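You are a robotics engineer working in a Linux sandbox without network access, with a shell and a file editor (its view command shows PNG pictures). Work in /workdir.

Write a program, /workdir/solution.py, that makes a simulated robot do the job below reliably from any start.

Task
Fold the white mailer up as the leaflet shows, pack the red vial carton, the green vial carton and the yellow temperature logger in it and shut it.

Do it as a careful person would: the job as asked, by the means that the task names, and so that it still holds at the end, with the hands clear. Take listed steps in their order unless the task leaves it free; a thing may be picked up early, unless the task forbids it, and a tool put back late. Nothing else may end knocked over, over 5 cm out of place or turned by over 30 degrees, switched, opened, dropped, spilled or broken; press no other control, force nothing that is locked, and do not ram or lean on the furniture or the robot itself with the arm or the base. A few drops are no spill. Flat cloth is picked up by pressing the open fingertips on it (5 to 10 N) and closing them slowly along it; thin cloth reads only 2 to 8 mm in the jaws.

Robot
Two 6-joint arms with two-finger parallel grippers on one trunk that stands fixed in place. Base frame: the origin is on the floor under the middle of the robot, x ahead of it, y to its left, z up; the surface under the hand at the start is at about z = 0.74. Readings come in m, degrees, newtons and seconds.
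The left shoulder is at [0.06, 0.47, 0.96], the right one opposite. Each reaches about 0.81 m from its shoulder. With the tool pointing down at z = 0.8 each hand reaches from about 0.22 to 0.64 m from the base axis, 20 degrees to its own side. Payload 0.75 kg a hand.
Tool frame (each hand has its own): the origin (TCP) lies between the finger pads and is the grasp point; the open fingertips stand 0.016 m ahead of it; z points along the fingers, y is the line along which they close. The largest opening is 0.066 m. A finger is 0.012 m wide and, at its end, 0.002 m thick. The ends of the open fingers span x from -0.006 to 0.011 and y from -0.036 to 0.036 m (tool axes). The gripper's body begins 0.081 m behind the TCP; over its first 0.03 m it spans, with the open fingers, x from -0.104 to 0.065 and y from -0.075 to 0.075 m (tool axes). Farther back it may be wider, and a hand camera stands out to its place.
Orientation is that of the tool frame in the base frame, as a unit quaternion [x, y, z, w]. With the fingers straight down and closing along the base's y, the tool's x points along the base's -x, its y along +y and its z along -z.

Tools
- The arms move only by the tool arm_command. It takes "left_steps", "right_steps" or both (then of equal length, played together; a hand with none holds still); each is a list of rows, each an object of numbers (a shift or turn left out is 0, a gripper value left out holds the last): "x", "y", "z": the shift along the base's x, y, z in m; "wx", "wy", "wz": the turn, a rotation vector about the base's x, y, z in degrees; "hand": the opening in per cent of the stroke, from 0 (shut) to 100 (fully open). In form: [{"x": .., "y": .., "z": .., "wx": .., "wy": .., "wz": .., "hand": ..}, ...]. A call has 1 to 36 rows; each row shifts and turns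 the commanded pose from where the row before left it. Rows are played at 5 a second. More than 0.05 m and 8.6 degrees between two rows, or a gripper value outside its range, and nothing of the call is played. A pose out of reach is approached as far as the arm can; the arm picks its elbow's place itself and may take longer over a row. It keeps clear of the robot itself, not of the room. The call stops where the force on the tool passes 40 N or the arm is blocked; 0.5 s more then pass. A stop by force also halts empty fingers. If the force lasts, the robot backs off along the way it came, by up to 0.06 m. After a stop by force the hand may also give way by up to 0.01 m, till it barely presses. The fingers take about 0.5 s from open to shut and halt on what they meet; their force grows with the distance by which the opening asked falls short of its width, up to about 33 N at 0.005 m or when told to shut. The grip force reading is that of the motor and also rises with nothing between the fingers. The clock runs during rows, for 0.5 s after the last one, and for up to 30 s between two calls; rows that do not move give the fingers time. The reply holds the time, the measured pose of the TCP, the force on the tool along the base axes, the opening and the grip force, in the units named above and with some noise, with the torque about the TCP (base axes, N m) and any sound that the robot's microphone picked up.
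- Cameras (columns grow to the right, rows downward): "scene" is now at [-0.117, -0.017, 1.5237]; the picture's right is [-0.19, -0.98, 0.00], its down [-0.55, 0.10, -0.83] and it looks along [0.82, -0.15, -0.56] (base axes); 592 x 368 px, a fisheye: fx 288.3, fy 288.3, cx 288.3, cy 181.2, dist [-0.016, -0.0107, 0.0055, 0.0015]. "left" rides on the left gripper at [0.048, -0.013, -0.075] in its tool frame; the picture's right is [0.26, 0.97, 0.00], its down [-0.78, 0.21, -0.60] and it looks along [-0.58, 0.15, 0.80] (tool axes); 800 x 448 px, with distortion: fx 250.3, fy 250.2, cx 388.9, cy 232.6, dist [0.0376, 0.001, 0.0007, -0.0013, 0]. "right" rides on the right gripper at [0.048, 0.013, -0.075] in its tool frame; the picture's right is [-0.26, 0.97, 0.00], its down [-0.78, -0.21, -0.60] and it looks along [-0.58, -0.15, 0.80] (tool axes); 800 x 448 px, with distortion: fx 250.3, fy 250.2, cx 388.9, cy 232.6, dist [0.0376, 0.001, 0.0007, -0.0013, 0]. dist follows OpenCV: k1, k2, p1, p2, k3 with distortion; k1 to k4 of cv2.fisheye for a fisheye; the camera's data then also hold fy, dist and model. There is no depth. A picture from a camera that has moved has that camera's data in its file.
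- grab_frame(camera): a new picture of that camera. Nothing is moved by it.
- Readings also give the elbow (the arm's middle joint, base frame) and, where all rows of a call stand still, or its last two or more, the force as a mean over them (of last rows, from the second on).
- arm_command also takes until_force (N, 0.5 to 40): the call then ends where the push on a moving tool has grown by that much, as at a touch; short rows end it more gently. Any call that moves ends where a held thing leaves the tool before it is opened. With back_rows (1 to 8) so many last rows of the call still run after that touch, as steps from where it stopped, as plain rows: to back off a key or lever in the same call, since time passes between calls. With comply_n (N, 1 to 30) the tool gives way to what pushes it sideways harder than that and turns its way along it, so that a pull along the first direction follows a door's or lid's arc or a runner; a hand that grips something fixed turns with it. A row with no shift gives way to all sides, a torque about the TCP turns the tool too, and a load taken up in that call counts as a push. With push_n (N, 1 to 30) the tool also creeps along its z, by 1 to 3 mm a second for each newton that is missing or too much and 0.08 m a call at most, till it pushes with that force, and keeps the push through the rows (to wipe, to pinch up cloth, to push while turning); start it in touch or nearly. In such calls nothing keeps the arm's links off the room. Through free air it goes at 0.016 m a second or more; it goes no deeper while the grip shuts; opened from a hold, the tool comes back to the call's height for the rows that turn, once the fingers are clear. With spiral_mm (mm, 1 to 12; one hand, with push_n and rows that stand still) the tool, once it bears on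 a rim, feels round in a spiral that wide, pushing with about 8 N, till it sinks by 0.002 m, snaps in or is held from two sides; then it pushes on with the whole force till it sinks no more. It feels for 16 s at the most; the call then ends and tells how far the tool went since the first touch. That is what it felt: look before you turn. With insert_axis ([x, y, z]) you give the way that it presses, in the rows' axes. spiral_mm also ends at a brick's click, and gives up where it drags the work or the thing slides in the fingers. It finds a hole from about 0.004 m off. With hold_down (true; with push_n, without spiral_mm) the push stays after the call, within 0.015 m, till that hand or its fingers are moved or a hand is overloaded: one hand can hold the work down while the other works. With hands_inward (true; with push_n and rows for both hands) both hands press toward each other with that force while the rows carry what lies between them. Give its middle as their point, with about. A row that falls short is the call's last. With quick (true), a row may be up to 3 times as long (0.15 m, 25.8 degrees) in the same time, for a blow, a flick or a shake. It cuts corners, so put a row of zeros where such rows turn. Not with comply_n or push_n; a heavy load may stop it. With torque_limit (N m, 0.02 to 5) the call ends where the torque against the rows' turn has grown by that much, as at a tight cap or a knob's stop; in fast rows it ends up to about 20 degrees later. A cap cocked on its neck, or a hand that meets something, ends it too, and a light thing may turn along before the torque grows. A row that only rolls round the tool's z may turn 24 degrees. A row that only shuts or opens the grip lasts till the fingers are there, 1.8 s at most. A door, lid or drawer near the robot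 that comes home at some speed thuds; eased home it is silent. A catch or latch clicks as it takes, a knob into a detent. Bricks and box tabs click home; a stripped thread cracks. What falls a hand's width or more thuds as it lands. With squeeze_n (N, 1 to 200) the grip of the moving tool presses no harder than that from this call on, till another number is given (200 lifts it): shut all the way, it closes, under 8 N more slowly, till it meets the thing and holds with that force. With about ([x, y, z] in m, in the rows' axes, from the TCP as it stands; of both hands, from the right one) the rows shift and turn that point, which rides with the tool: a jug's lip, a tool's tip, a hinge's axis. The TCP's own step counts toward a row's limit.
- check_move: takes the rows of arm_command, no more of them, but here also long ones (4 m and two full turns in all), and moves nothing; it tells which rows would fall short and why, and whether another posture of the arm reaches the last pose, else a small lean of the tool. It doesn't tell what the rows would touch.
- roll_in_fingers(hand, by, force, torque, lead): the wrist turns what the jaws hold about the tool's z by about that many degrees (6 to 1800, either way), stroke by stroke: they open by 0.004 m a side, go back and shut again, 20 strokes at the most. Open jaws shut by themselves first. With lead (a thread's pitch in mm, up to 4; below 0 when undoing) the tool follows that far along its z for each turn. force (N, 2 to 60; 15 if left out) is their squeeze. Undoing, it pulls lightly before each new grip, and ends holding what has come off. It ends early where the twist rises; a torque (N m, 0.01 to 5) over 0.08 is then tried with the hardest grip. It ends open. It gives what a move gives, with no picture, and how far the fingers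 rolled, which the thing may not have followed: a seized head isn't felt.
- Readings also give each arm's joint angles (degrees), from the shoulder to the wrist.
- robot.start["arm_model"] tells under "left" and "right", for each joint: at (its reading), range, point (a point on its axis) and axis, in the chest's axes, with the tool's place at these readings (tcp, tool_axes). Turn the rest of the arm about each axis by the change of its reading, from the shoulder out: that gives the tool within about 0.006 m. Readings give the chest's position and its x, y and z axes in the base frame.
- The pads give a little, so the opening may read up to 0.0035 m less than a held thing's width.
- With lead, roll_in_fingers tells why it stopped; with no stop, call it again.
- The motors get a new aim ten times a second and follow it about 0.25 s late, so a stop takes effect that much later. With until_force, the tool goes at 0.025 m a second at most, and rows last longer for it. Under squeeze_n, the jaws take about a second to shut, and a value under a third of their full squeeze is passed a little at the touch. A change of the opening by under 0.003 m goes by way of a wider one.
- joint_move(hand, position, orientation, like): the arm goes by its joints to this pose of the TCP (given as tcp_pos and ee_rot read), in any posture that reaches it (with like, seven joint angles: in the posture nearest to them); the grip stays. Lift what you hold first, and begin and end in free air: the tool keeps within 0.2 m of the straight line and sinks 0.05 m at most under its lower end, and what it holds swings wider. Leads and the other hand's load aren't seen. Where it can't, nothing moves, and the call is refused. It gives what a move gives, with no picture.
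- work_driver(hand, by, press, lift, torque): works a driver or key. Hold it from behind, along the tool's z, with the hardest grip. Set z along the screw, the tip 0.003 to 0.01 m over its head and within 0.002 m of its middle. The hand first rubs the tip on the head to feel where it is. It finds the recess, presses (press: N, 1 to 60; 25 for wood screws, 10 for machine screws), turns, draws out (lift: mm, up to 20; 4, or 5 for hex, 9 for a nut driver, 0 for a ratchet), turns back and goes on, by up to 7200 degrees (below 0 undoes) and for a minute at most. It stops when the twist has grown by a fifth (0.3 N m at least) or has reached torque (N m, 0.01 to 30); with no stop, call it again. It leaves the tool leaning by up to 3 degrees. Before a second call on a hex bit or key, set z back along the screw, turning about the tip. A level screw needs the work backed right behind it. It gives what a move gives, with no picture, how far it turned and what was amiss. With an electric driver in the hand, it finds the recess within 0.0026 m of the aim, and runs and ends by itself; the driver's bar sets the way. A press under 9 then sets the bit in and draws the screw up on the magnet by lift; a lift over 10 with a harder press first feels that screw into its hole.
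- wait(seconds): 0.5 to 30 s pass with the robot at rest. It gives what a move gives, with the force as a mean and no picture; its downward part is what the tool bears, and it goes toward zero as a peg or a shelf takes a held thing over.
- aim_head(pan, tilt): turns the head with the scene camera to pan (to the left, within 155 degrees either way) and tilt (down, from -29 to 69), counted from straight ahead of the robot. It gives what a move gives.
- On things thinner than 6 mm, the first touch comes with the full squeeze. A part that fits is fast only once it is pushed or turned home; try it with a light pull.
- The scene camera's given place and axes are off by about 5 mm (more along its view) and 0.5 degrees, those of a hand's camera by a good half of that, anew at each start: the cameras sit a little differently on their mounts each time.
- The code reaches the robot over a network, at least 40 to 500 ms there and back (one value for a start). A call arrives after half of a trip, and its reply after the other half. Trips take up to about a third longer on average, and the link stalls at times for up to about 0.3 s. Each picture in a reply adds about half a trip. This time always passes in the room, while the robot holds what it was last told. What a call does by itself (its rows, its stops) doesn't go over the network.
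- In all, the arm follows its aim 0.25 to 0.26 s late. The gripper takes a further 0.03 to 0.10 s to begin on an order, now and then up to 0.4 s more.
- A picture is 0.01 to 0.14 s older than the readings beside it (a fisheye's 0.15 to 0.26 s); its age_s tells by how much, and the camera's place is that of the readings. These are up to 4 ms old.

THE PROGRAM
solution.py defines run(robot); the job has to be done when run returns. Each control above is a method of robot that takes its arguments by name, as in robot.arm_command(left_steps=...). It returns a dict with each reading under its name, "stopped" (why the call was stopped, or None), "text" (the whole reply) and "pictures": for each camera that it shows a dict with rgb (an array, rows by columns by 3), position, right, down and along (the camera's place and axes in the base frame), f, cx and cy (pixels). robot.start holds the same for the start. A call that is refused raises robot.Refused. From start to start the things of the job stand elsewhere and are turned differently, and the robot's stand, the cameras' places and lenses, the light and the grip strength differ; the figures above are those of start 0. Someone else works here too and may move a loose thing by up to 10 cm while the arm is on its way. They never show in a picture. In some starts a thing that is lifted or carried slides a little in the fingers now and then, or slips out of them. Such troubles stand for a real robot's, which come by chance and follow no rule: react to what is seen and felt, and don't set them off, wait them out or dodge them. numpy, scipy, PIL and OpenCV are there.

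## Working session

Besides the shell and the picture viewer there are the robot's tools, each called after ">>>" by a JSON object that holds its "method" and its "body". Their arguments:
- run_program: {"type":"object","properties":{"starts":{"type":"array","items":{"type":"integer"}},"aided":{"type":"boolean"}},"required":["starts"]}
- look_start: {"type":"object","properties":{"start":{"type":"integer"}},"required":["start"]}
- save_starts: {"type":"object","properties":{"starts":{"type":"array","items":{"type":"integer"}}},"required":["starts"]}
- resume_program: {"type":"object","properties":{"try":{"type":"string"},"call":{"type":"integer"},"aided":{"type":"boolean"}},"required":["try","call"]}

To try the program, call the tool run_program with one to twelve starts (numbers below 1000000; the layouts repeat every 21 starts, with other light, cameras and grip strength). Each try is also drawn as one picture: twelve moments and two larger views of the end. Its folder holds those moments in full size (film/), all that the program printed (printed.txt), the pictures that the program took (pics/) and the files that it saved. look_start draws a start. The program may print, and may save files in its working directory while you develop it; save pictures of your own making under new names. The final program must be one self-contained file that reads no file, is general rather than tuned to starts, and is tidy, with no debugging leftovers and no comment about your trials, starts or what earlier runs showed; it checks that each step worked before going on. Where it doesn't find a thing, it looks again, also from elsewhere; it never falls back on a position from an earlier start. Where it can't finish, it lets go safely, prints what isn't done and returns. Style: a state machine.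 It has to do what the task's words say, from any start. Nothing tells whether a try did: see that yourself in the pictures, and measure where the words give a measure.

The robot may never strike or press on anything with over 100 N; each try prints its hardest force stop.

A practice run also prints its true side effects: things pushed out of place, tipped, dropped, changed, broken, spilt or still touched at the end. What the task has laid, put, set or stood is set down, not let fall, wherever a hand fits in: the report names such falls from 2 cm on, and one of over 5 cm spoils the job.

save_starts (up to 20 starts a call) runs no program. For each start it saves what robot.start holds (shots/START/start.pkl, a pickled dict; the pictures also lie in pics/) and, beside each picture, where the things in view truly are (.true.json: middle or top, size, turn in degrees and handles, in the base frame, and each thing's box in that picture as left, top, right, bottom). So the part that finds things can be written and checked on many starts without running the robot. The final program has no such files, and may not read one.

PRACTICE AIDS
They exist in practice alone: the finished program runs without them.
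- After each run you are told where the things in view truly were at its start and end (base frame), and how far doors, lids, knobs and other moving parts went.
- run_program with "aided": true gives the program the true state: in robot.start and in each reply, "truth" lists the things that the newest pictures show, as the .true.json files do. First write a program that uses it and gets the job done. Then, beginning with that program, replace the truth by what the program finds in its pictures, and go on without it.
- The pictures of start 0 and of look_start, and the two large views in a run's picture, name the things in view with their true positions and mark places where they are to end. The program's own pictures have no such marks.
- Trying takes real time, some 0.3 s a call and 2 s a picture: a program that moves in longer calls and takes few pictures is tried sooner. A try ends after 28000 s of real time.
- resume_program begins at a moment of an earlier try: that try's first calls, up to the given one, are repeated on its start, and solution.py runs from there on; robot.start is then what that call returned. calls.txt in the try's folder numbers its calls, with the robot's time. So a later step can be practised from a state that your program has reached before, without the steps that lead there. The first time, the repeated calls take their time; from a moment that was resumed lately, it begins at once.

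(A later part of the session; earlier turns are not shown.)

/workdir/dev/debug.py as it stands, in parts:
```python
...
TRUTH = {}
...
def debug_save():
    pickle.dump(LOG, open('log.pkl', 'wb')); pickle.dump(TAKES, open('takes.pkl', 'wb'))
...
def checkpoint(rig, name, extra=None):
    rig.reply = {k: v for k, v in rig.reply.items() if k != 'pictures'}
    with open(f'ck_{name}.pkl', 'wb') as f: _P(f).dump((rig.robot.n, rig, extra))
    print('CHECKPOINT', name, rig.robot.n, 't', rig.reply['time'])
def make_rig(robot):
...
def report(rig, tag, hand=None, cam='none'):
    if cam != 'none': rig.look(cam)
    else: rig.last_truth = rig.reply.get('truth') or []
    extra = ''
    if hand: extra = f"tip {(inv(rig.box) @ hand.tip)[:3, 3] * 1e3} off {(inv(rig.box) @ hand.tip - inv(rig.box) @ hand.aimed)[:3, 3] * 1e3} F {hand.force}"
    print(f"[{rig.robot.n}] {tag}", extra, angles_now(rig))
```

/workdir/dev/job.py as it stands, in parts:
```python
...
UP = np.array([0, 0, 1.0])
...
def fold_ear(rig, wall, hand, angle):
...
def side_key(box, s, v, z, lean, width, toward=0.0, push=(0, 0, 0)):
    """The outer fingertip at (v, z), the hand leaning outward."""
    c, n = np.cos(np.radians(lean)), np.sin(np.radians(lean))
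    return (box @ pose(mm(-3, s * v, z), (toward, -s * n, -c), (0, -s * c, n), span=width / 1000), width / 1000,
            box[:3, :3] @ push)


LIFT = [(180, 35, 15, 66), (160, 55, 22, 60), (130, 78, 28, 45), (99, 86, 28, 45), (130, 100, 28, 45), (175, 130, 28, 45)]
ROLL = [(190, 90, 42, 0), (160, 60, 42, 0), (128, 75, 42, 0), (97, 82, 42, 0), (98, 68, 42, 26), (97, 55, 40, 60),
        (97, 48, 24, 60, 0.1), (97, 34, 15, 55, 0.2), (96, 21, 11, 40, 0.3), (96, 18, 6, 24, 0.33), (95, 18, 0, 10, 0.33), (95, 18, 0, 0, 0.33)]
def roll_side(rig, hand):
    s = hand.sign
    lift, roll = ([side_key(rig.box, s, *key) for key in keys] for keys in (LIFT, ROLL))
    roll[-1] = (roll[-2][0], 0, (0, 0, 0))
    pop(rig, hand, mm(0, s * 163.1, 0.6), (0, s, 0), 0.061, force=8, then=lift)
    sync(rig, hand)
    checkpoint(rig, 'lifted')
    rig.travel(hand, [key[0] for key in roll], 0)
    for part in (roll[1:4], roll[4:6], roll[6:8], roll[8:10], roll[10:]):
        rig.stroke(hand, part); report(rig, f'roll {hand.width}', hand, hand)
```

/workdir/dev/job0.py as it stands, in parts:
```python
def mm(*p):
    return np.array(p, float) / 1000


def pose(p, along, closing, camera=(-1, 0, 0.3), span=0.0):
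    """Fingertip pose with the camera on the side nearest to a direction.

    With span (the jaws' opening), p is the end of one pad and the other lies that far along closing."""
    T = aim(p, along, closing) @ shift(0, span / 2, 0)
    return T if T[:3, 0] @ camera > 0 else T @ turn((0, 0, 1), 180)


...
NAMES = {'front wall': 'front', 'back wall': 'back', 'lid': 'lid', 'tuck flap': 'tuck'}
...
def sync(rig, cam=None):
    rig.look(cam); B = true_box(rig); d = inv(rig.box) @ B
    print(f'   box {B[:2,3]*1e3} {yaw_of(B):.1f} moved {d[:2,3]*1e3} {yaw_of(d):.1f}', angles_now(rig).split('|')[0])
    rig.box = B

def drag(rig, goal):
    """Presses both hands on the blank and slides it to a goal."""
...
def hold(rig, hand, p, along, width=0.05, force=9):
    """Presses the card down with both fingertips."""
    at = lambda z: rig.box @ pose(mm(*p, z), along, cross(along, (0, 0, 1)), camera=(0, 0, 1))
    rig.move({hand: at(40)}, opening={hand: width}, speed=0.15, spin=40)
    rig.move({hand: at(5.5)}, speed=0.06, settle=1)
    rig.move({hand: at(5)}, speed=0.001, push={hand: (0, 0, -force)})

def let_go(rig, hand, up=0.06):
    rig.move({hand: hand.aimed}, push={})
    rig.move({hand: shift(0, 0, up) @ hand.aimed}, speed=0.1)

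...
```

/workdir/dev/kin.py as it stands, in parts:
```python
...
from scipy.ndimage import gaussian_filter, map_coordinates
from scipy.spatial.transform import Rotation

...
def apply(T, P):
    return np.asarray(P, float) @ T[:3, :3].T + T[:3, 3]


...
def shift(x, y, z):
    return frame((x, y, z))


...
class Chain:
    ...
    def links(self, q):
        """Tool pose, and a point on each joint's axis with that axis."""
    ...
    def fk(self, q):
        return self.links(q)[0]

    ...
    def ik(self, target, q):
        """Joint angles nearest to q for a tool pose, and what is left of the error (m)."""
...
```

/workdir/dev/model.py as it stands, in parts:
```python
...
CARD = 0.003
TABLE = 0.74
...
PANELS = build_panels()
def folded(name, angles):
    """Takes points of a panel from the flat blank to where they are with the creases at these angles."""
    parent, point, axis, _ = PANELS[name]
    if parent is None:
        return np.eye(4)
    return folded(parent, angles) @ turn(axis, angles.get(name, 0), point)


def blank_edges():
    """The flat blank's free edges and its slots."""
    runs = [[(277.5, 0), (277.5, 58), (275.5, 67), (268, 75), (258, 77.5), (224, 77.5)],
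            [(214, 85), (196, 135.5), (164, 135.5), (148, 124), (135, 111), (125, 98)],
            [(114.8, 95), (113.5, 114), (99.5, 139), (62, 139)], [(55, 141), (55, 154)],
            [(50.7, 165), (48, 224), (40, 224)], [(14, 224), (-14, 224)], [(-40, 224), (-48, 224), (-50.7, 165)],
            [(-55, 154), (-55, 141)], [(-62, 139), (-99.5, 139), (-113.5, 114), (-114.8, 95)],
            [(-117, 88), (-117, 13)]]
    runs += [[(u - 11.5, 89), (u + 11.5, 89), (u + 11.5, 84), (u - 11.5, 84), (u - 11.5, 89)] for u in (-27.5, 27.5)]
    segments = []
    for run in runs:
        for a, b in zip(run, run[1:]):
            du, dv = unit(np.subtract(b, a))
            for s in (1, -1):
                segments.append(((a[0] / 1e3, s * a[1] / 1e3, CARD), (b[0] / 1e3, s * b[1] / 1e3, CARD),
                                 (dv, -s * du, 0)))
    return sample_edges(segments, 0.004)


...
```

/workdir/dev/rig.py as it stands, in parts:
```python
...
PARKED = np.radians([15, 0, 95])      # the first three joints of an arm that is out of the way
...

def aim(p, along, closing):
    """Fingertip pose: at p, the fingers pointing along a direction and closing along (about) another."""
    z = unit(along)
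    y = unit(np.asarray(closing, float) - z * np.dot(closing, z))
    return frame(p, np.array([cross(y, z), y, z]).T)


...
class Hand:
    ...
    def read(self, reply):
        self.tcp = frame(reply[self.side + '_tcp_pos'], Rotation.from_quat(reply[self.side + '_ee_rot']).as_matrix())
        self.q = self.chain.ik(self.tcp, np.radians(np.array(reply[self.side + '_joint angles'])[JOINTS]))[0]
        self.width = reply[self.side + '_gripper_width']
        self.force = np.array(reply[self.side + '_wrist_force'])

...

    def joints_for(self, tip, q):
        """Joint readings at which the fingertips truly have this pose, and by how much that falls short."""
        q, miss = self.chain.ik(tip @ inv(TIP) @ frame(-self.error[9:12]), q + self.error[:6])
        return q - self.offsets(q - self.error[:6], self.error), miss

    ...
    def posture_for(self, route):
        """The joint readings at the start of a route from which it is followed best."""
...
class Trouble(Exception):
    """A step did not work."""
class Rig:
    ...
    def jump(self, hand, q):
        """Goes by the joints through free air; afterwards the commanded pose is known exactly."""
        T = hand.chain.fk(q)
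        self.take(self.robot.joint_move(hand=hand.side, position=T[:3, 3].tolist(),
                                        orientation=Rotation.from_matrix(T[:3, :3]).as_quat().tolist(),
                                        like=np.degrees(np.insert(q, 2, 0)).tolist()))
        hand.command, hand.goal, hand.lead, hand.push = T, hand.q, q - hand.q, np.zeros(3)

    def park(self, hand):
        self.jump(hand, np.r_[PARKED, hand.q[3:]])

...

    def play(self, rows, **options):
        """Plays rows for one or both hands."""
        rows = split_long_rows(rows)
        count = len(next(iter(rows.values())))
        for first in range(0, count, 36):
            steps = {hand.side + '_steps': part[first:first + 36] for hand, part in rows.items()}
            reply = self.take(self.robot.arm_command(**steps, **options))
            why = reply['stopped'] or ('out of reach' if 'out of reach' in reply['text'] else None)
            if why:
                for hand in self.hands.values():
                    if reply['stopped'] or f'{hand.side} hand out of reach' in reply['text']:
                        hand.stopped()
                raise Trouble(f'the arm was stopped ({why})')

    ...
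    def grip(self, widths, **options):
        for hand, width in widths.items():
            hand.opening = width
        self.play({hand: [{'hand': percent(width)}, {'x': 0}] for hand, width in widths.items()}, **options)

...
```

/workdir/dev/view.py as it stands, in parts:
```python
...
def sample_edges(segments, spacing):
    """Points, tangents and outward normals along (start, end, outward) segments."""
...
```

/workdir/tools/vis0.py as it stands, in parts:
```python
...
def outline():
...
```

```bash
cd /workdir && cat tools/geo.py tools/t6.py tools/t7.py tools/build.py tools/common.py tools/mont.py tools/ang.py tools/takes.py; ls runs; ls start0 start0/pics; cat runs/036_start0/printed.txt | tail -40
```

```text
# offline geometry checks: exec after common.py
from scipy.spatial import cKDTree, ConvexHull
ST=pickle.load(open('/workdir/shots/0/start.pkl','rb'))
def _box(x,y,z): return np.array([(a,b,c) for a in x for b in y for c in z],float)
SECT=[(.016,.002,-.002,.0085),(-.005,.010,-.009,.013),(-.022,.018,-.015,.017),(-.045,.026,-.025,.022),(-.078,.028,-.03,.025)]
def gripper_parts(side,w):
    P={}
    for s in(-1,1):
        for i,(a,b) in enumerate(zip(SECT,SECT[1:])):
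            P[f'f{"+" if s>0 else "-"}{i}']=np.array([(x,s*(w/2+t),z) for z,T,x0,x1 in(a,b) for x in(x0,x1) for t in(0,T)])
    o=-.013 if side=='left' else .013
    P['rail']=_box((-.035,.02),(-.075,.075),(-.078,-.11)); P['cam']=_box((.03,.065),(o-.025,o+.025),(-.075,-.105))
    P['dummy']=np.r_[_box((-.06,-.104),(-.025,.025),(-.09,)),_box((-.04,-.11),(-.025,.025),(-.15,))]
    P['wrist']=_box((-.03,.03),(-.035,.035),(-.11,-.22))
    return P
def _surf(V,d=0.003):
    H=ConvexHull(V,qhull_options='QJ'); out=[]
    for t in H.simplices:
        a,b,c=V[t]; n=int(max(np.linalg.norm(b-a),np.linalg.norm(c-a),np.linalg.norm(c-b))/d)+1
        i,j=np.meshgrid(np.arange(n+1),np.arange(n+1)); k=i+j<=n
        out.append(a+np.outer(i[k]/n,b-a)+np.outer(j[k]/n,c-a))
    out=np.vstack(out); return out[np.unique(np.round(out/d*1.5),axis=0,return_index=True)[1]]
_C={}
def cloud(side,w):
    k=(side,round(w,3))
    if k not in _C: _C[k]={n:_surf(V,0.0015 if n[-1]=='0' else 0.004) for n,V in gripper_parts(side,w).items()}
    return _C[k]
def panel_dist(P,name,angles,B):
    X=apply(inv(B@folded(name,angles)),P); poly=PANELS[name][3]
    a=poly; b=np.roll(poly,-1,0); e=b-a
    t=np.clip(((X[:,None,:2]-a)*e).sum(2)/(e*e).sum(1),0,1); d=np.linalg.norm(X[:,None,:2]-a-t[...,None]*e,axis=2).min(1)
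    cr=e[:,0]*(X[:,None,1]-a[:,1])-e[:,1]*(X[:,None,0]-a[:,0]); ins=(cr>=0).all(1)|(cr<=0).all(1)
    h=np.abs(X[:,2]-CARD/2)-CARD/2
    return np.where(ins,np.where(h<0.0008,-np.maximum(d,1e-4),h),np.hypot(d,np.maximum(h,0))).min()
class Geo:
    def __init__(s,B):
        s.B=B; s.h={k:Hand(k,ST) for k in SIDES}; s.q={k:s.h[k].q for k in SIDES}; s.frames=[]; s.state={}
    def check(s,tag,poses,angles,near=0.004,draw=True,quiet=False):
        """poses: side -> (tip pose in box frame, width)"""
        s.state.update(poses); out=[tag]; allp={}; solids=[]
        for k,(T,w) in s.state.items():
            T=s.B@T; q,miss=s.h[k].joints_for(T,s.q[k]); s.q[k]=q; tool=T@inv(TIP)
            C={n:apply(tool,V) for n,V in cloud(k,w).items()}
            _,pts,_=s.h[k].chain.links(q)
            arm=pts[2]+np.outer(np.linspace(0,1,40),pts[4]-pts[2])
            allp[k]=np.vstack(list(C.values())); solids+=[(apply(tool,V),(70,70,150) if k=='left' else (70,130,70)) for V in gripper_parts(k,w).values()]
            if k not in poses: continue
            body=np.vstack([v for n,v in C.items() if n[0]!='f']); A=allp[k]; low=A[(A[:,2]>0.79)&(A[:,2]<0.92)]
            m=f"{k[0].upper()} q{np.degrees(q).round().astype(int)}"
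            if miss>0.001: m+=f' MISS {miss*1e3:.0f}'
            if body[:,2].min()<TABLE+0.02: m+=f' bodyz {(body[:,2].min()-TABLE)*1e3:.0f}'
            if A[:,2].min()<TABLE-0.0005: m+=f' TABLE {(A[:,2].min()-TABLE)*1e3:.0f}'
            if len(low) and low[:,0].min()<0.19: m+=f' deck {low[:,0].min()*1e3:.0f}'
            if ((arm[:,2]<0.94)&(arm[:,0]<0.21)).any(): m+=' ARMDECK'
            for p in PANELS:
                if panel_dist(A[::7],p,angles,s.B)>0.02: continue
                hits={n:panel_dist(V,p,angles,s.B) for n,V in C.items()}; hits={n:d for n,d in hits.items() if d<near}
                if hits: n=min(hits,key=hits.get); m+=f" [{p}:{n} {hits[n]*1e3:.0f}]"
            out.append(m)
        if len(allp)==2:
            d=cKDTree(allp['left']).query(allp['right'][::2])[0].min()
            if d<0.04: out.append(f'HANDS {d*1e3:.0f}')
        if not quiet: print(' '.join(out))
        if draw: s.frames.append((tag,solids,dict(angles)))
    def draw(s,views=((0,10),(90,10),(30,50)),cols=2,size=(300,230),sel=None):
        ims=[]
        for tag,solids,angles in (s.frames if sel is None else [s.frames[i] for i in sel]):
            row=[]
            for az,el in views:
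                az,el=np.radians([az,el]); f=np.array([np.cos(az)*np.cos(el),np.sin(az)*np.cos(el),-np.sin(el)]); r=unit(cross(f,(0,0,1))); u=cross(r,f)
                W,H=size; im=np.full((H,W,3),110,np.uint8); zb=np.full((H,W),9.); c=s.B[:3,3]+(0.01,0,0.07); k=W/0.5; tris=[]
                for p in PANELS:
                    V=apply(s.B@folded(p,angles),np.c_[PANELS[p][3],np.full(len(PANELS[p][3]),CARD/2)]); tris.append((V,(235,240,240),True))
                for V,col in solids:
                    for t in ConvexHull(V,qhull_options='QJ').simplices: tris.append((V[t],col,False))
                yy,xx=np.mgrid[:H,:W]
                for V,col,line in tris:
                    X=np.c_[W/2+k*(V-c)@r,H/2-k*(V-c)@u,(V-c)@f]; m=np.zeros((H,W),np.uint8); cv2.fillPoly(m,[np.round(X[:,:2]).astype(np.int32)],1)
                    if line: cv2.polylines(m,[np.round(X[:,:2]).astype(np.int32)],True,2)
                    i=m>0; co=np.linalg.lstsq(np.c_[X[:,:2],np.ones(len(X))],X[:,2],rcond=None)[0]
                    z=np.clip(co[0]*xx[i]+co[1]*yy[i]+co[2],X[:,2].min(),X[:,2].max()); ok=z<zb[i]+(0.001 if line else 0)
                    n=cross(V[1]-V[0],V[2]-V[0]); n=n/(np.linalg.norm(n)+1e-12); sh=0.6+0.4*abs(n@unit((.3,.5,.8)))
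                    I,J=yy[i][ok],xx[i][ok]; zb[I,J]=z[ok]; im[I,J]=np.where((m[I,J]==2)[:,None],30,np.array(col)*sh)
                row.append(im)
            row=np.hstack(row); cv2.putText(row,tag,(3,14),0,0.5,(0,255,255),1); ims.append(row)
        while len(ims)%cols: ims.append(ims[0]*0)
        cv2.imwrite('/workdir/v/a.png',np.vstack([np.hstack(ims[i:i+cols]) for i in range(0,len(ims),cols)]))
def mm(*p): return np.array(p,float)/1000
exec(open('/workdir/tools/common.py').read()); exec(open('/workdir/tools/geo.py').read()); exec(open('/workdir/dev/job0.py').read()); exec(open('/workdir/dev/job.py').read())
B=on_table(0.35,-0.04,-10)
def chk(side,T,w,ang={},tag='',other=None,B=B,near=0.004):
    g=Geo(B); T=T if isinstance(T,list) else [T]; w=w if isinstance(w,list) else [w]*len(T); ang=ang if isinstance(ang,list) else [ang]*len(T)
    try: g.q[side]=g.h[side].posture_for([B@t for t in T])
    except Trouble: print(tag,'unreachable'); return
    if other: g.state.update(other); g.q[list(other)[0]]=g.h[list(other)[0]].posture_for([B@list(other.values())[0][0]])
    for t,x,a in zip(T,w,ang): g.check(tag,{side:(t,x)},a,near=near)
    return g
exec(open('/workdir/tools/t6.py').read())
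B=on_table(0.39,-0.037,0)
for side,s,o in(('right',-1,'left'),):
  A={'back':76,'front':76,**{f'{a} {b} ear':90 for a in SIDES for b in('front','back')}}
  H=pose(mm(-14,-s*42,3),(0,s*.25,-1),(1,0,0),UP)
  chk(o,H,0.025,A,'hold',B=B)
  for keys,an in((ROLL,[(44,0,23),(44,0,23),(65,5,25),(88,8,28),(88,15,30),(90,22,35),(90,42,48),(90,57,60),(90,70,72),(90,82,82),(90,90,90),(90,90,90)]),):
    K=[side_key(np.eye(4),s,*k) for k in keys]
    chk(side,[k[0] for k in K],[k[1] for k in K],[dict(A,**{side+' outer':a,side+' top':b,side+' inner':c}) for a,b,c in an],'',other={o:(H,0.025)},B=B)
import sys,base64,os
os.chdir('/workdir')
# build.py exp [ckpt file]
src=''.join(open(f'dev/{f}.py').read()+'\n' for f in open('dev/parts.txt').read().split()+['debug']+sys.argv[1].split(','))
if len(sys.argv)>2:
    src=src.replace('RESUME = None','RESUME = %r'%base64.b64encode(open(sys.argv[2],'rb').read()).decode())
open('solution.py','w').write(src); compile(src,'s','exec')
import sys,pickle,json,os
for f in open('/workdir/dev/parts.txt').read().split(): exec(compile(open(f'/workdir/dev/{f}.py').read(),f,'exec'))
np.set_printoptions(suppress=True,precision=2,linewidth=200)
import cv2,numpy as np,glob,sys,os
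# usage: mont.py rundir pattern/list cols scale
d=sys.argv[1]; sel=sys.argv[2]; cols=int(sys.argv[3]); sc=float(sys.argv[4])
f=sorted(glob.glob(d+'/pics/*.png'))
f=[n for n in f if not os.path.basename(n).startswith('000')]
if sel!='all':
    if sel in('left','right','scene'): f=[n for n in f if sel in os.path.basename(n)]
    else: f=[f[i] for i in eval(sel)]
W,H=int(800*sc),int(448*sc); a=[]
for n in f:
    im=cv2.imread(n)
    if 'scene' in n: im=im[120:300,140:460]
    else: im=im[::-1,::-1]
    im=cv2.resize(im,(W,H),interpolation=cv2.INTER_AREA if im.shape[1]>W else cv2.INTER_CUBIC)
    cv2.putText(im,os.path.basename(n)[:-4],(3,14),0,0.5,(0,255,255),1); a.append(im)
while len(a)%cols: a.append(a[0]*0)
cv2.imwrite('v/a.png',np.vstack([np.hstack(a[i:i+cols]) for i in range(0,len(a),cols)]))
exec(open('/workdir/tools/common.py').read())
import glob
d=glob.glob(f'/workdir/runs/{sys.argv[1]}*')[0]; D=pickle.load(open(d+'/log.pkl','rb'))
for r in D:
    T={t['name'].replace('white mailer ',''):t for t in r['truth'] or []}
    B=r['box']
    print(r['cam'],r['time'],' | '.join(f"{n} {t['now']:.0f} {np.round(apply(inv(B),t['centre'])*1e3).astype(int)}" for n,t in T.items() if 'now' in t and any(k in n for k in sys.argv[2].split(','))))
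exec(open('/workdir/tools/common.py').read())
np.set_printoptions(suppress=True,precision=1,linewidth=200)
st=pickle.load(open('/workdir/shots/0/start.pkl','rb')); H={s:Hand(s,st) for s in SIDES}
import glob
d=glob.glob(f'/workdir/runs/{sys.argv[1]}*')[0]; D=pickle.load(open(d+'/takes.pkl','rb'))
if len(sys.argv)>2:
  for n,r in D:
    if int(sys.argv[3])<=n<=int(sys.argv[4]):
        c,q,F,M,aimed,tip,push=r[sys.argv[2]]; h=H[sys.argv[2]]; qc=h.chain.ik(c,q)[0]
        print(n,'tip',(tip[:3,3]-(0,0,.74))*1e3,'off',(tip-aimed)[:3,3]*1e3,'push',push,'F',F,'dq',np.degrees(qc-q),'q',np.degrees(q).round())
else:
  for s in SIDES:
    X=[];Y=[];h=H[s]
    for n,r in D:
        c,q,F,M,aimed,tip,push=r[s]; T,J=h.chain.jacobian(q); X.append(h.chain.ik(c,q)[0]-q); Y.append(-J.T@np.r_[F,M])
    X=np.array(X);Y=np.array(Y)
    for j in range(6):
        A=np.c_[X[:,j],np.ones(len(X))]; k=np.linalg.lstsq(A,Y[:,j],rcond=None)[0]; print(s,j,k,np.std(Y[:,j]-A@k).round(2),np.std(Y[:,j]).round(2))
003_start0
004_start0
005_start0
006_start0
007_start0
007_start1
008_start0
009_start0
010_start0
011_start0
012_start0
013_start0
014_start0
015_start0
016_start0
017_start0
018_start0
019_start0
020_start0
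021_start0
022_start0
023_start0
024_start0
025_start0
026_start0
027_start0
028_start0
029_start0
030_start0
031_start0
032_start0
033_start0
034_start0
035_start0
036_start0
037_start0
038_start0
start0:
pics

start0/pics:
000_left.json
000_left.png
000_right.json
000_right.png
000_scene.json
000_scene.png
   box [343.4 -37.6] -11.8 moved [ 0.  -2.9] 0.1 Lfront ear=21 back=78 Rback ear=-11 
[106] pinched 0.002 [ 45.2  34.6 122.7  98.6  39.7 -58.6] tip [-103.1   94.9   10.1] off [-0.1 -1.6  2.4] F [-2.4  0.1  9.7] Lfront ear=42 back=78 Rback ear=-11 Lback ear=-10 | box 343 -38 0 -12 t0
[114] 132 w 0.0024 tip [-18.4  96.7  48.1] off [ 6.5 -0.9  6.9] F [-2.  -0.3 17. ] Lfront ear=-33 Router=-3 Rback ear=-11 Lback ear=-10 front=124 | box 349 -39 2 -13 t1
[116] 159 w 0.0025 tip [-6.3 95.  35. ] off [ 4.1 -1.7 10.3] F [-9.1  4.7 31.6] Lfront ear=-40 Router=-3 Rfront ear=-17 Rback ear=-11 Lback ear=-10 front=147 | box 347 -38 2 -13 t1
   box [344.  -35.6] -11.4 moved [0.2 2.1] 0.4 Rwing=14 Rback ear=-11 Lfront ear=-8 Rfront ear=-8 
   box [344.  -35.6] -11.4 moved [0. 0.] -0.0 Rwing=14 Rback ear=-11 Lfront ear=-8 Rfront ear=-8 
CHECKPOINT front 123 t 170.8
   box [389.8 -37.9] -2.1 moved [-0.2  2.1] -2.1 Rwing=14 Lfront ear=-8 Rback ear=-11 Rfront ear=-8 Lback ear=-10 
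   box [390.6 -37. ] -1.6 moved [0.7 0.9] 0.5 front=77 back=75 Lfront ear=-8 Lback ear=-10 Rfront ear=-8 Rback ear=-11 
CHECKPOINT slid 140 t 193.9
[146] swept tip [-53.8  69.   41.9] off [ 1.1  1.  -2.3] F [-5.2  7.8  6.3] Lfront ear=126 front=81 back=75 Rfront ear=-8 Lback ear=-10 Rback ear=-11 | box 390 -37 0 -2 t0
[148] flat 0.0041 tip [-60.3  67.   40.9] off [ 2.4  1.  -1.7] F [2.3 0.3 1.8] Lfront ear=172 front=78 back=75 Rfront ear=-8 Rback ear=-11 Lback ear=-10 | box 390 -37 0 -2 t0
[150] off tip [-56.3 150.1  89.9] off [ 1.2  0.1 -2.9] F [ 5.2 -4.3 -8.3] front=73 back=75 Lfront ear=91 Rfront ear=-8 Rback ear=-11 | box 390 -37 0 -2 t0
   box [390.4 -37.1] -1.6 moved [-0.2 -0.1] -0.0 front=73 back=75 Lfront ear=91 Rfront ear=-8 Rback ear=-11 
[156] swept tip [54.2 70.3 40.5] off [-0.7  2.3 -3.8] F [-7.8  7.5  5.8] Lback ear=120 front=73 back=77 Lfront ear=91 Rfront ear=-8 Rback ear=-11 | box 390 -37 0 -2 t0
[158] flat 0.005 tip [61.8 68.2 39.3] off [-0.9  2.2 -3.3] F [-9.3  5.9  6.1] Lback ear=172 front=73 back=79 Lfront ear=91 Rfront ear=-8 Rback ear=-11 | box 390 -37 0 -2 t0
[160] off tip [ 55.5 151.2  87.1] off [-2.   1.2 -5.7] F [10.4 -4.6 -8.3] front=73 back=76 Lback ear=91 Lfront ear=91 Rfront ear=-8 Rback ear=-11 | box 390 -37 0 -2 t0
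   box [390.2 -37. ] -1.5 moved [-0.2  0.1] 0.2 front=73 back=76 Lback ear=91 Lfront ear=91 Rfront ear=-8 Rback ear=-11 
CHECKPOINT lears 161 t 224.1
```

```bash
cd /workdir && python3 - <<'E'
import re
s=open('dev/kin.py').read()
s=s.replace("from scipy.spatial.transform import Rotation","from scipy.spatial import cKDTree\nfrom scipy.spatial.transform import Rotation")
open('dev/kin.py','w').write(s)
s=open('dev/model.py').read()
s=s.replace('''def blank_edges():''','''def panel_grid(outline, spacing):
    """Points spread over a flat panel and round its rim."""
    low, high = outline.min(0), outline.max(0)
    grid = np.stack(np.meshgrid(*map(np.arange, low + spacing / 2, high, [spacing] * 2)), -1).reshape(-1, 2)
    inner = [p for p in grid if cv2.pointPolygonTest(np.float32(outline), tuple(p), False) > 0]
    rim = sample_edges([(a, b, 0) for a, b in zip(outline, np.roll(outline, -1, 0))], spacing)[0]
    points = np.vstack([outline, rim, *inner])
    return np.c_[points, np.full(len(points), CARD / 2)]


GRIDS = {name: panel_grid(panel[3], 0.012) for name, panel in PANELS.items()}


def blank_edges():''')
open('dev/model.py','w').write(s)
s=open('dev/rig.py').read()
s=s.replace('''def aim(p, along''','''FINGER_BALLS = np.array([(3, 1, 11, 6), (2, 5, -5, 11), (1, 9, -22, 16), (-1, 13, -45, 22), (-2, 14, -66, 26)]) / 1000
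PALM_BALLS = np.array([(-8, y, -94, 30) for y in (-56, -28, 0, 28, 56)] + [(48, 0, -90, 36), (-80, 0, -120, 42)]
                      + [(0, 0, z, 42) for z in (-130, -170, -210)]) / 1000
DECK = np.array([(-0.3, -0.6, 0.78), (0.165, 0.6, 0.92)])      # the robot's own base, as a box


def aim(p, along''')
s=s.replace('''    def joints_for(self, tip, q):''','''    def balls(self, q):
        """Centres and radii of balls that fill the gripper and the forearm."""
        T, joints, _ = self.chain.links(q + self.error[:6])
        finger = FINGER_BALLS + (0, self.width / 2, 0, 0)
        tool = np.vstack([finger, finger * (1, -1, 1, 1), PALM_BALLS])
        forearm = np.linspace(joints[2], joints[4], 8)
        return np.vstack([apply(T, tool[:, :3]), forearm]), np.r_[tool[:, 3], [0.04] * 8]

    def joints_for(self, tip, q):''')
a=s.index("    def park(self, hand):"); b=s.index("    def play(self, rows")
s=s[:a]+'''    def other(self, hand):
        return self.right if hand is self.left else self.left

    def obstacles(self):
        """Points on everything that stands on the table."""
        return np.vstack([apply(self.box @ folded(name, self.angles), GRIDS[name]) for name in PANELS])

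    def way_to(self, hand, goal):
        """Joint readings to pass on a way to a goal that keeps clear of everything."""
        things, (others, sizes) = cKDTree(self.obstacles()), self.other(hand).balls(self.other(hand).q)

        def clearance(q):
            centres, radii = hand.balls(q)
            deck = np.linalg.norm(centres - np.clip(centres, *DECK), axis=1) + 0.015
            arm = (np.linalg.norm(centres[:, None] - others, axis=2) - sizes).min(1)
            return (np.min([things.query(centres)[0], centres[:, 2] - TABLE, deck, arm], 0) - radii).min()

        ends = [(q, hand.chain.fk(q), clearance(q)) for q in (hand.q, goal)]

        def free(a, b):
            for q in np.linspace(a, b, int(np.abs(b - a).max() / 0.04) + 3)[1:]:
                wanted = min([0.035] + [room - 0.002 + 0.06 * np.abs(q - end).max() for end, _, room in ends])
                if clearance(q) < wanted:
                    return False
            return True

        if free(hand.q, goal):
            return [goal]
        random = np.random.default_rng(0)
        sides = []
        for q, T, _ in ends:
            moved = [shift(0, hand.sign * out, up) @ T @ shift(0, 0, -back)
                     for up in (0, 0.08, 0.16, 0.24) for back in (0, 0.1) for out in (0, 0.1)]
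            vias = [hand.chain.ik(pose, q)[0] for pose in moved[1:]] + [np.r_[PARKED, q[3:]]]
            vias += [np.clip(q + random.normal(0, 0.3, 6), *hand.chain.limits.T) for _ in range(15)]
            sides.append([q] + [via for via in vias if free(q, via)])
        ways = [[a, *via, b] for a in sides[0] for b in sides[1]
                for via in ([], [np.r_[PARKED, a[3:]], np.r_[PARKED, b[3:]]])]
        length = lambda way: (0.3 * len(way) + np.abs(np.diff([hand.q, *way, goal], axis=0) * (2, 2, 2, 1, 1, 1)).max(1).sum())
        for way in sorted(ways, key=length):
            if all(free(a, b) for a, b in zip(way, way[1:])):
                way = [hand.q, *way, goal]
                return [b for a, b in zip(way, way[1:]) if np.abs(a - b).max() > 1e-3]
        raise Trouble(f'the {hand.side} hand finds no free way')

    def go(self, hand, goal):
        for q in self.way_to(hand, goal):
            self.jump(hand, q)

    def park(self, hand):
        self.go(hand, np.r_[PARKED, hand.q[3:]])

    def travel(self, hand, route, opening=None):
        """Goes through free air to the start of a route, in the posture that suits all of it."""
        q = hand.posture_for(route)
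        if opening is not None and opening < hand.width - 0.002:
            self.grip({hand: opening})
        self.go(hand, q)
        if opening is not None and opening > hand.width + 0.002:
            self.grip({hand: opening})

'''+s[b:]
open('dev/rig.py','w').write(s)
s=open('dev/job0.py').read()
s=s.replace('''    rig.box = B
''','''    rig.box = B
    rig.angles = dict(getattr(rig, 'angles', {}), **{NAMES[n]: t['now'] for n, t in TRUTH.items() if 'now' in t and n in NAMES})
''')
open('dev/job0.py','w').write(s)
E
cat > dev/e4.py <<'E'
def run(robot):
  try:
    rig,_=make_rig(robot); L,R=rig.left,rig.right
    rig.angles={'front':73,'back':76,'left front ear':91,'left back ear':91}
    let_go(rig,R,mm(-10,-30,110)); rig.park(R)
    hold(rig,L,(-14,18),(0,0,-1),(0,1,0),(1,0,0),0.055,13); report(rig,'held',L)
    fold_ear(rig,'front',R,77); sync(rig,R)
    fold_ear(rig,'back',R,77); sync(rig,R)
    let_go(rig,L,mm(-10,0,90))
    hold(rig,L,(-14,39),(0,-0.25,-1),(1,0,0),UP,0.025,15); sync(rig); report(rig,'held',L)
    checkpoint(rig,'ears')
    roll_side(rig,R); sync(rig)
    checkpoint(rig,'rolled')
  finally: debug_save()
E
cat > tools/t8.py <<'E'
exec(open('/workdir/tools/t6.py').read())
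import io,time
class U(pickle.Unpickler):
    def persistent_load(s,n): return None if n=='ROBOT' else globals()[n]
def load(p): return U(open(p,'rb')).load()[1]
E
cat > /tmp/a.py <<'E'
exec(open('/workdir/tools/t8.py').read())
rig=load('/workdir/runs/036_start0/ck_lears.pkl'); L,R=rig.left,rig.right
rig.angles={'front':73,'back':76,'left front ear':91,'left back ear':91}
R.q=np.r_[PARKED,R.q[3:]]
at=lambda z: rig.box @ pose(mm(-14,18,z),(0,0,-1),(0,1,0),(1,0,0))
q=L.posture_for([at(90),at(5)])
t=time.time(); print(np.degrees(L.q)); print(np.degrees(rig.way_to(L,q)),time.time()-t)
E
python3 /tmp/a.py
```

```text
[ 20.85  43.14  95.76 -96.75 -62.55  58.57]
[[   9.08   35.7   100.14 -106.03  -70.96   60.1 ]
 [  59.67   46.08   16.5   -25.23   94.41 -107.85]
 [  56.91   56.14   39.56   -1.14   85.77 -124.86]] 0.24895739555358887
```

```bash
cd /workdir && python3 tools/build.py job0,job,e4 runs/036_start0/ck_lears.pkl
```

```text
(no output)
```

>>> {"method": "resume_program", "body": {"try": "036_start0", "call": 161, "aided": true}}

```text
start 0: the program ran to its end; ended at 322 s after 68 calls; force stops 0; side effects: mailer is still touched; mailer right front ear is still touched; picture: runs/039_start0/film.png
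truly, at the start (base frame, m): white mailer middle [0.323, -0.028, 0.741], turned -106.0 degrees; red vial carton middle [0.319, 0.277, 0.756], turned -115.0 degrees; white mailer inside top [0.327, -0.029, 0.743], turned -106.0 degrees; green vial carton middle [0.436, 0.258, 0.756], turned -93.0 degrees; yellow temperature logger middle [0.35, -0.436, 0.749], turned -130.0 degrees; white mailer left wall top middle [0.367, 0.126, 0.741], turned to 0.0 degrees (shut 90.0, open 0.0); white mailer left outer wall middle [0.358, 0.092, 0.741], turned to -0.0 degrees (shut 90.0, open 0.0); white mailer left front ear middle [0.274, 0.105, 0.741], turned to -0.0 degrees (shut 90.0, open 0.0); white mailer left inner wall middle [0.377, 0.159, 0.741], turned to 0.0 degrees (shut 90.0, open 0.0); white mailer right back ear middle [0.372, -0.16, 0.741], turned to 0.0 degrees (shut 90.0, open 0.0); white mailer right outer wall middle [0.288, -0.148, 0.741], turned to -0.0 degrees (shut 90.0, open 0.0); white mailer right wall top middle [0.278, -0.181, 0.741], turned to 0.0 degrees (shut 90.0, open 0.0); white mailer left back ear middle [0.435, 0.058, 0.741], turned to 0.0 degrees (shut 90.0, open 0.0); white mailer right inner wall middle [0.269, -0.214, 0.741], turned to 0.0 degrees (shut 90.0, open 0.0); white mailer back wall middle [0.405, -0.051, 0.741], turned to -0.0 degrees (shut 90.0, open 0.0); white mailer front wall middle [0.241, -0.004, 0.741], turned to 0.0 degrees (shut 90.0, open 0.0)
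truly, at the end (base frame, m): white mailer middle [0.392, -0.032, 0.741], turned -92.0 degrees; red vial carton middle [0.319, 0.277, 0.756], turned -115.0 degrees; white mailer inside top [0.396, -0.032, 0.743], turned -92.0 degrees; green vial carton middle [0.436, 0.258, 0.756], turned -93.0 degrees; yellow temperature logger middle [0.35, -0.436, 0.749], turned -130.0 degrees; white mailer right front ear middle [0.351, -0.121, 0.777], turned to 89.2 degrees (shut 90.0, open 0.0); white mailer right outer wall middle [0.388, -0.151, 0.76], turned to 36.4 degrees (shut 90.0, open 0.0); white mailer right back ear middle [0.428, -0.123, 0.777], turned to 89.7 degrees (shut 90.0, open 0.0); white mailer left front ear middle [0.356, 0.061, 0.777], turned to 84.9 degrees (shut 90.0, open 0.0); white mailer right wall top middle [0.388, -0.179, 0.781], turned to 1.0 degrees (shut 90.0, open 0.0); white mailer left back ear middle [0.433, 0.056, 0.777], turned to 90.1 degrees (shut 90.0, open 0.0); white mailer front wall middle [0.33, -0.031, 0.772], turned to 75.3 degrees (shut 90.0, open 0.0); white mailer left outer wall middle [0.396, 0.093, 0.742], turned to 0.5 degrees (shut 90.0, open 0.0); white mailer right inner wall middle [0.387, -0.211, 0.793], turned to -19.4 degrees (shut 90.0, open 0.0); white mailer back wall middle [0.454, -0.034, 0.772], turned to 74.9 degrees (shut 90.0, open 0.0); white mailer left wall top middle [0.397, 0.127, 0.742], turned to 0.2 degrees (shut 90.0, open 0.0)
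truly, parts that move: white mailer left wall top turns from 90 (shut) to 0 (open) degrees: 0 at the start, 0 to 0.3 on the way, 0.2 at the end; white mailer left outer wall turns from 90 (shut) to 0 (open) degrees: -0 at the start, -0 to 0.5 on the way, 0.5 at the end; white mailer left front ear turns from 90 (shut) to 0 (open) degrees: -0 at the start, -0 to 90.3 on the way, 84.9 at the end; white mailer left inner wall turns from 90 (shut) to 0 (open) degrees: 0 at the start, 0 to 0 on the way, -0 at the end; white mailer right back ear turns from 90 (shut) to 0 (open) degrees: 0 at the start, -11.1 to 172 on the way, 89.7 at the end; white mailer right outer wall turns from 90 (shut) to 0 (open) degrees: -0 at the start, -0 to 51.7 on the way, 36.4 at the end; white mailer right wall top turns from 90 (shut) to 0 (open) degrees: 0 at the start, -10.2 to 2.5 on the way, 1 at the end; white mailer left back ear turns from 90 (shut) to 0 (open) degrees: 0 at the start, 0 to 90.6 on the way, 90.1 at the end
7 0 -1 t0
   box [390.9 -36.8] -1.1 moved [0.7 0.3] 0.4 front=76 Lfront ear=90 back=75 Lback ear=90 Rfront ear=84 Rwing=14 
[187] off tip [  55.5 -160.8   99.4] off [-1.5 -0.8 -4. ] F [ 9.4  3.7 -7.5] front=76 Rwing=14 Lfront ear=90 back=75 Lback ear=90 Rback ear=90 Rfront ear=84 | box 390 -37 0 -2 t0
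   box [389.8 -36.9] -1.9 moved [-1.1 -0.2] -0.9 front=76 Rwing=14 Lfront ear=90 back=75 Lback ear=90 Rback ear=90 Rfront ear=84 
   box [389.6 -36.2] -2.0 moved [-0.1  0.7] -0.0 Lfront ear=85 Rwing=14 Lback ear=90 front=76 back=75 Rback ear=90 
[197] held tip [-13.1  42.4   1.6] off [ 0.8  4.2 -3.4] F [ 2.  -2.9 15.5] Lfront ear=85 Rwing=14 Lback ear=90 front=76 back=75 Rback ear=90 | box 390 -36 0 -2 t0
CHECKPOINT ears 197 t 283.5
[207] top tip [   0.8 -169.3   41.6] off [ 0.8 -9.6 -5.6] F [ -5.9 -12.8   3.2] Rinner=-47 Rwall top=-10 Lfront ear=85 Router=46 Lback ear=90 front=76 Rback ear=90 Rfront ear=84 back=75 | box 391 -33 0 -2 t0
[214] top tip [   0.3 -164.2   45.2] off [ 0.3 -4.5 -2.1] F [ -9.  -13.1   3.7] Rinner=-53 Rwall top=-10 Lfront ear=85 Router=52 Lback ear=90 front=76 Rfront ear=84 Rback ear=90 back=75 | box 392 -32 0 -2 t0
   box [391.7 -32.1] -1.6 moved [1.9 4.2] 0.4 Lfront ear=85 Lback ear=90 front=76 back=75 Rinner=-19 Rwing=14 Router=36 Rfront ear=87 
CHECKPOINT lifted 216 t 307.8
[220] roll 0.0 tip [  -5.8 -102.6   79.5] off [-0.1 -1.5 -2.5] F [-8.6 -6.1  2.8] Lfront ear=85 Lback ear=90 Rfront ear=87 front=76 Rback ear=90 Router=36 Rinner=-19 Rwing=14 back=75 | box 392 -32 0 -2 t0
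[222] roll 0.0602 tip [ -5.9 -79.   72. ] off [-0.4 -0.8 -2.3] F [-7.5 -6.4  3.8] Lfront ear=85 Rfront ear=87 Rback ear=90 Lback ear=90 front=76 Router=36 Rwing=14 back=75 Rinner=-19 | box 392 -32 0 -2 t0
[224] roll 0.0562 tip [ -6.7 -75.7  38.7] off [-1.2 -1.2 -2.4] F [-7.2 -8.   1.9] Rfront ear=87 Lfront ear=85 Rback ear=90 Router=36 Lback ear=90 front=76 back=75 Rinner=-19 Rwing=14 | box 392 -32 0 -2 t0
[226] roll 0.0246 tip [ -6.8 -88.4  17.2] off [-1.2 -0.3 -2. ] F [-4.5 -9.6  3.4] Rfront ear=90 Router=36 Rback ear=90 Lfront ear=85 Lback ear=90 front=76 back=75 Rinner=-19 | box 392 -32 0 -2 t0
[228] roll 0.0019 tip [ -6.2 -94.2  16.6] off [-0.6 -0.1 -1.4] F [-5.1 -7.1  3.2] Rfront ear=89 Router=36 Rback ear=90 Lfront ear=85 Lback ear=90 front=75 Rinner=-19 back=75 | box 392 -32 0 -2 t0
   box [392.1 -32.4] -1.7 moved [ 0.3 -0.2] -0.1 Rfront ear=89 Router=36 Rback ear=90 Lfront ear=85 Lback ear=90 front=75 Rinner=-19 back=75 
CHECKPOINT rolled 229 t 321.8
```

View /workdir/runs/039_start0/film.png

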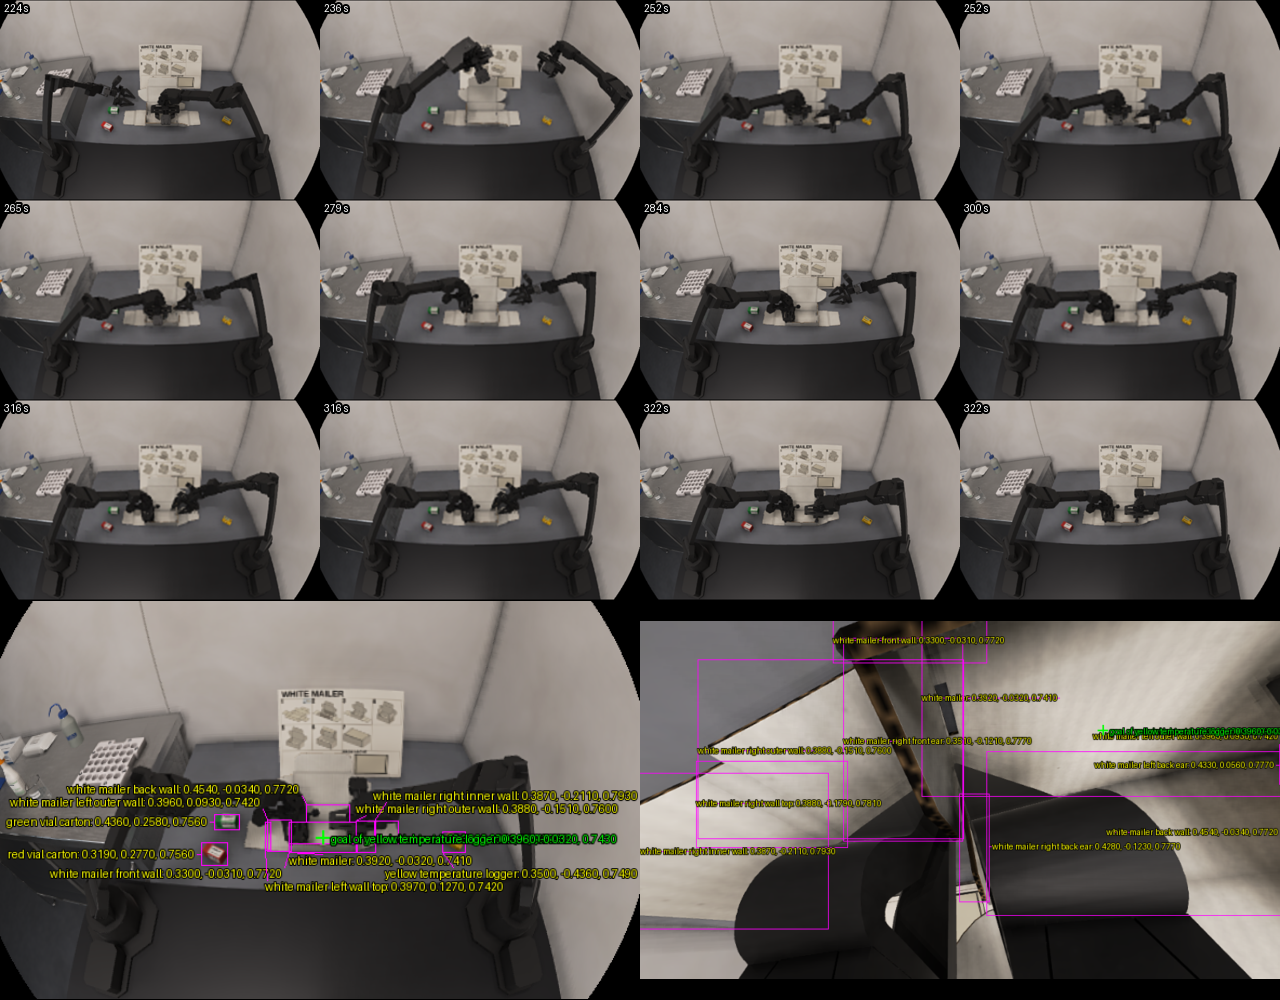

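```bash
cd /workdir && python3 - <<'E'
s=open('dev/job.py').read()
s=s.replace("ROLL = [(190, 90, 42, 0), (160, 60, 42, 0), (128, 75, 42, 0), (97, 82, 42, 0),","ROLL = [(260, 70, 52, 0), (232, 25, 52, 0), (185, 28, 52, 0), (160, 52, 50, 0), (128, 75, 45, 0), (97, 82, 42, 0),")
s=s.replace('''    checkpoint(rig, 'lifted')
''','''    checkpoint(rig, 'lifted')
    roll_over(rig, hand)


def roll_over(rig, hand):
    roll = [side_key(rig.box, hand.sign, *key) for key in ROLL]
    roll[-1] = (roll[-2][0], 0, (0, 0, 0))
''').replace("for part in (roll[1:4], roll[4:6], roll[6:8], roll[8:10], roll[10:]):","for part in (roll[1:4], roll[4:6], roll[6:8], roll[8:10], roll[10:12], roll[12:]):")
open('dev/job.py','w').write(s)
E
cat > dev/e4.py <<'E'
def run(robot):
  try:
    rig,_=make_rig(robot); L,R=rig.left,rig.right
    roll_over(rig,R); sync(rig)
    checkpoint(rig,'rolled')
  finally: debug_save()
E
python3 tools/build.py job0,job,e4 runs/039_start0/ck_lifted.pkl
```

```text
(no output)
```

>>> {"method": "resume_program", "body": {"try": "039_start0", "call": 216, "aided": true}}

```text
start 0: the program ran to its end; ended at 327 s after 16 calls; force stops 0; side effects: mailer is still touched; mailer right side is still touched; mailer right inner is still touched; picture: runs/040_start0/film.png
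truly, at the start (base frame, m): white mailer middle [0.323, -0.028, 0.741], turned -106.0 degrees; red vial carton middle [0.319, 0.277, 0.756], turned -115.0 degrees; white mailer inside top [0.327, -0.029, 0.743], turned -106.0 degrees; green vial carton middle [0.436, 0.258, 0.756], turned -93.0 degrees; yellow temperature logger middle [0.35, -0.436, 0.749], turned -130.0 degrees; white mailer left wall top middle [0.367, 0.126, 0.741], turned to 0.0 degrees (shut 90.0, open 0.0); white mailer left outer wall middle [0.358, 0.092, 0.741], turned to -0.0 degrees (shut 90.0, open 0.0); white mailer left front ear middle [0.274, 0.105, 0.741], turned to -0.0 degrees (shut 90.0, open 0.0); white mailer left inner wall middle [0.377, 0.159, 0.741], turned to 0.0 degrees (shut 90.0, open 0.0); white mailer right back ear middle [0.372, -0.16, 0.741], turned to 0.0 degrees (shut 90.0, open 0.0); white mailer right outer wall middle [0.288, -0.148, 0.741], turned to -0.0 degrees (shut 90.0, open 0.0); white mailer right wall top middle [0.278, -0.181, 0.741], turned to 0.0 degrees (shut 90.0, open 0.0); white mailer left back ear middle [0.435, 0.058, 0.741], turned to 0.0 degrees (shut 90.0, open 0.0); white mailer right inner wall middle [0.269, -0.214, 0.741], turned to 0.0 degrees (shut 90.0, open 0.0); white mailer back wall middle [0.405, -0.051, 0.741], turned to -0.0 degrees (shut 90.0, open 0.0); white mailer front wall middle [0.241, -0.004, 0.741], turned to 0.0 degrees (shut 90.0, open 0.0)
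truly, at the end (base frame, m): white mailer middle [0.394, -0.031, 0.741], turned -91.0 degrees; red vial carton middle [0.319, 0.277, 0.756], turned -115.0 degrees; white mailer inside top [0.398, -0.031, 0.743], turned -91.0 degrees; green vial carton middle [0.436, 0.258, 0.756], turned -93.0 degrees; yellow temperature logger middle [0.35, -0.436, 0.749], turned -130.0 degrees; white mailer right inner wall middle [0.393, -0.104, 0.784], turned to 118.7 degrees (shut 90.0, open 0.0); white mailer right wall top middle [0.393, -0.123, 0.808], turned to 28.4 degrees (shut 90.0, open 0.0); white mailer right outer wall middle [0.393, -0.124, 0.773], turned to 89.8 degrees (shut 90.0, open 0.0); white mailer right front ear middle [0.352, -0.121, 0.778], turned to 89.4 degrees (shut 90.0, open 0.0); white mailer left front ear middle [0.354, 0.062, 0.778], turned to 84.9 degrees (shut 90.0, open 0.0); white mailer left back ear middle [0.436, 0.059, 0.778], turned to 90.1 degrees (shut 90.0, open 0.0); white mailer front wall middle [0.33, -0.03, 0.771], turned to 71.6 degrees (shut 90.0, open 0.0); white mailer left outer wall middle [0.395, 0.094, 0.742], turned to 0.4 degrees (shut 90.0, open 0.0); white mailer back wall middle [0.458, -0.032, 0.772], turned to 71.6 degrees (shut 90.0, open 0.0); white mailer left wall top middle [0.396, 0.129, 0.742], turned to 0.2 degrees (shut 90.0, open 0.0); white mailer right lid wing middle [0.479, -0.136, 0.853], turned to 13.6 degrees (shut 90.0, open 0.0)
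truly, parts that move: white mailer left wall top turns from 90 (shut) to 0 (open) degrees: 0 at the start, 0 to 0.3 on the way, 0.2 at the end; white mailer left outer wall turns from 90 (shut) to 0 (open) degrees: -0 at the start, -0 to 0.5 on the way, 0.4 at the end; white mailer left front ear turns from 90 (shut) to 0 (open) degrees: -0 at the start, -0 to 90.3 on the way, 84.9 at the end; white mailer left inner wall turns from 90 (shut) to 0 (open) degrees: 0 at the start, 0 to 0 on the way, -0 at the end; white mailer right back ear turns from 90 (shut) to 0 (open) degrees: 0 at the start, -11.1 to 172 on the way, 89.4 at the end; white mailer right outer wall turns from 90 (shut) to 0 (open) degrees: -0 at the start, -0 to 96.8 on the way, 89.8 at the end; white mailer right wall top turns from 90 (shut) to 0 (open) degrees: 0 at the start, -10.2 to 28.4 on the way, 28.4 at the end; white mailer left back ear turns from 90 (shut) to 0 (open) degrees: 0 at the start, 0 to 90.6 on the way, 90.1 at the end
[221] roll 0.0 tip [  -3.8 -161.6   49.7] off [-0.8 -1.6 -2.3] F [-2.6 -3.4 -5.4] Rinner=-29 Lfront ear=85 Lback ear=90 Router=63 front=76 Rfront ear=87 Rback ear=90 back=75 Rwing=14 | box 392 -32 0 -2 t0
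[223] roll 0.0 tip [ -2.8 -99.6  78.6] off [ 0.2 -2.6 -3.4] F [-6.  -6.8  4.3] Rinner=-15 Rwall top=4 Lfront ear=85 Router=92 Lback ear=90 Rfront ear=96 Rback ear=96 front=76 Rwing=14 back=75 | box 392 -32 0 -2 t0
[225] roll 0.0599 tip [ -1.2 -77.1  72.1] off [ 1.8 -3.  -2.2] F [-6.7 -8.5  4. ] Rwall top=15 Rinner=37 Lfront ear=85 Router=97 Rback ear=120 Rfront ear=120 Lback ear=90 front=74 Rwing=14 back=74 | box 392 -32 0 -2 t0
[227] roll 0.0569 tip [ -3.2 -70.8  40.7] off [-0.2 -0.3 -0.4] F [-6.1 -9.4  3.2] Rinner=95 Rwall top=17 Router=95 Rfront ear=108 Lfront ear=85 Rback ear=108 Lback ear=90 front=73 back=73 Rwing=14 | box 392 -32 0 -2 t0
[229] roll 0.0393 tip [ -0.8 -74.3  39.8] off [ 2.2  9.8 20.5] F [-13.2 -13.5  26. ] Rinner=119 Rwall top=8 Router=94 Rfront ear=104 Lfront ear=85 Rback ear=104 Lback ear=90 front=72 back=72 | box 393 -31 0 -1 t0
[231] roll 0.0272 tip [  0.8 -82.7  35.7] off [ 3.8  7.3 17.7] F [-11.4 -12.6  22.3] Rinner=119 Rwall top=27 Router=90 Rfront ear=89 Rback ear=89 Lfront ear=85 Lback ear=90 front=72 back=72 | box 394 -31 0 -1 t0
   box [394.  -30.8] -0.7 moved [2.2 1.3] 0.9 Rinner=119 Rwall top=28 Router=90 Rfront ear=89 Lfront ear=85 Lback ear=90 front=72 back=72 Rwing=14 
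CHECKPOINT rolled 232 t 326.3
```

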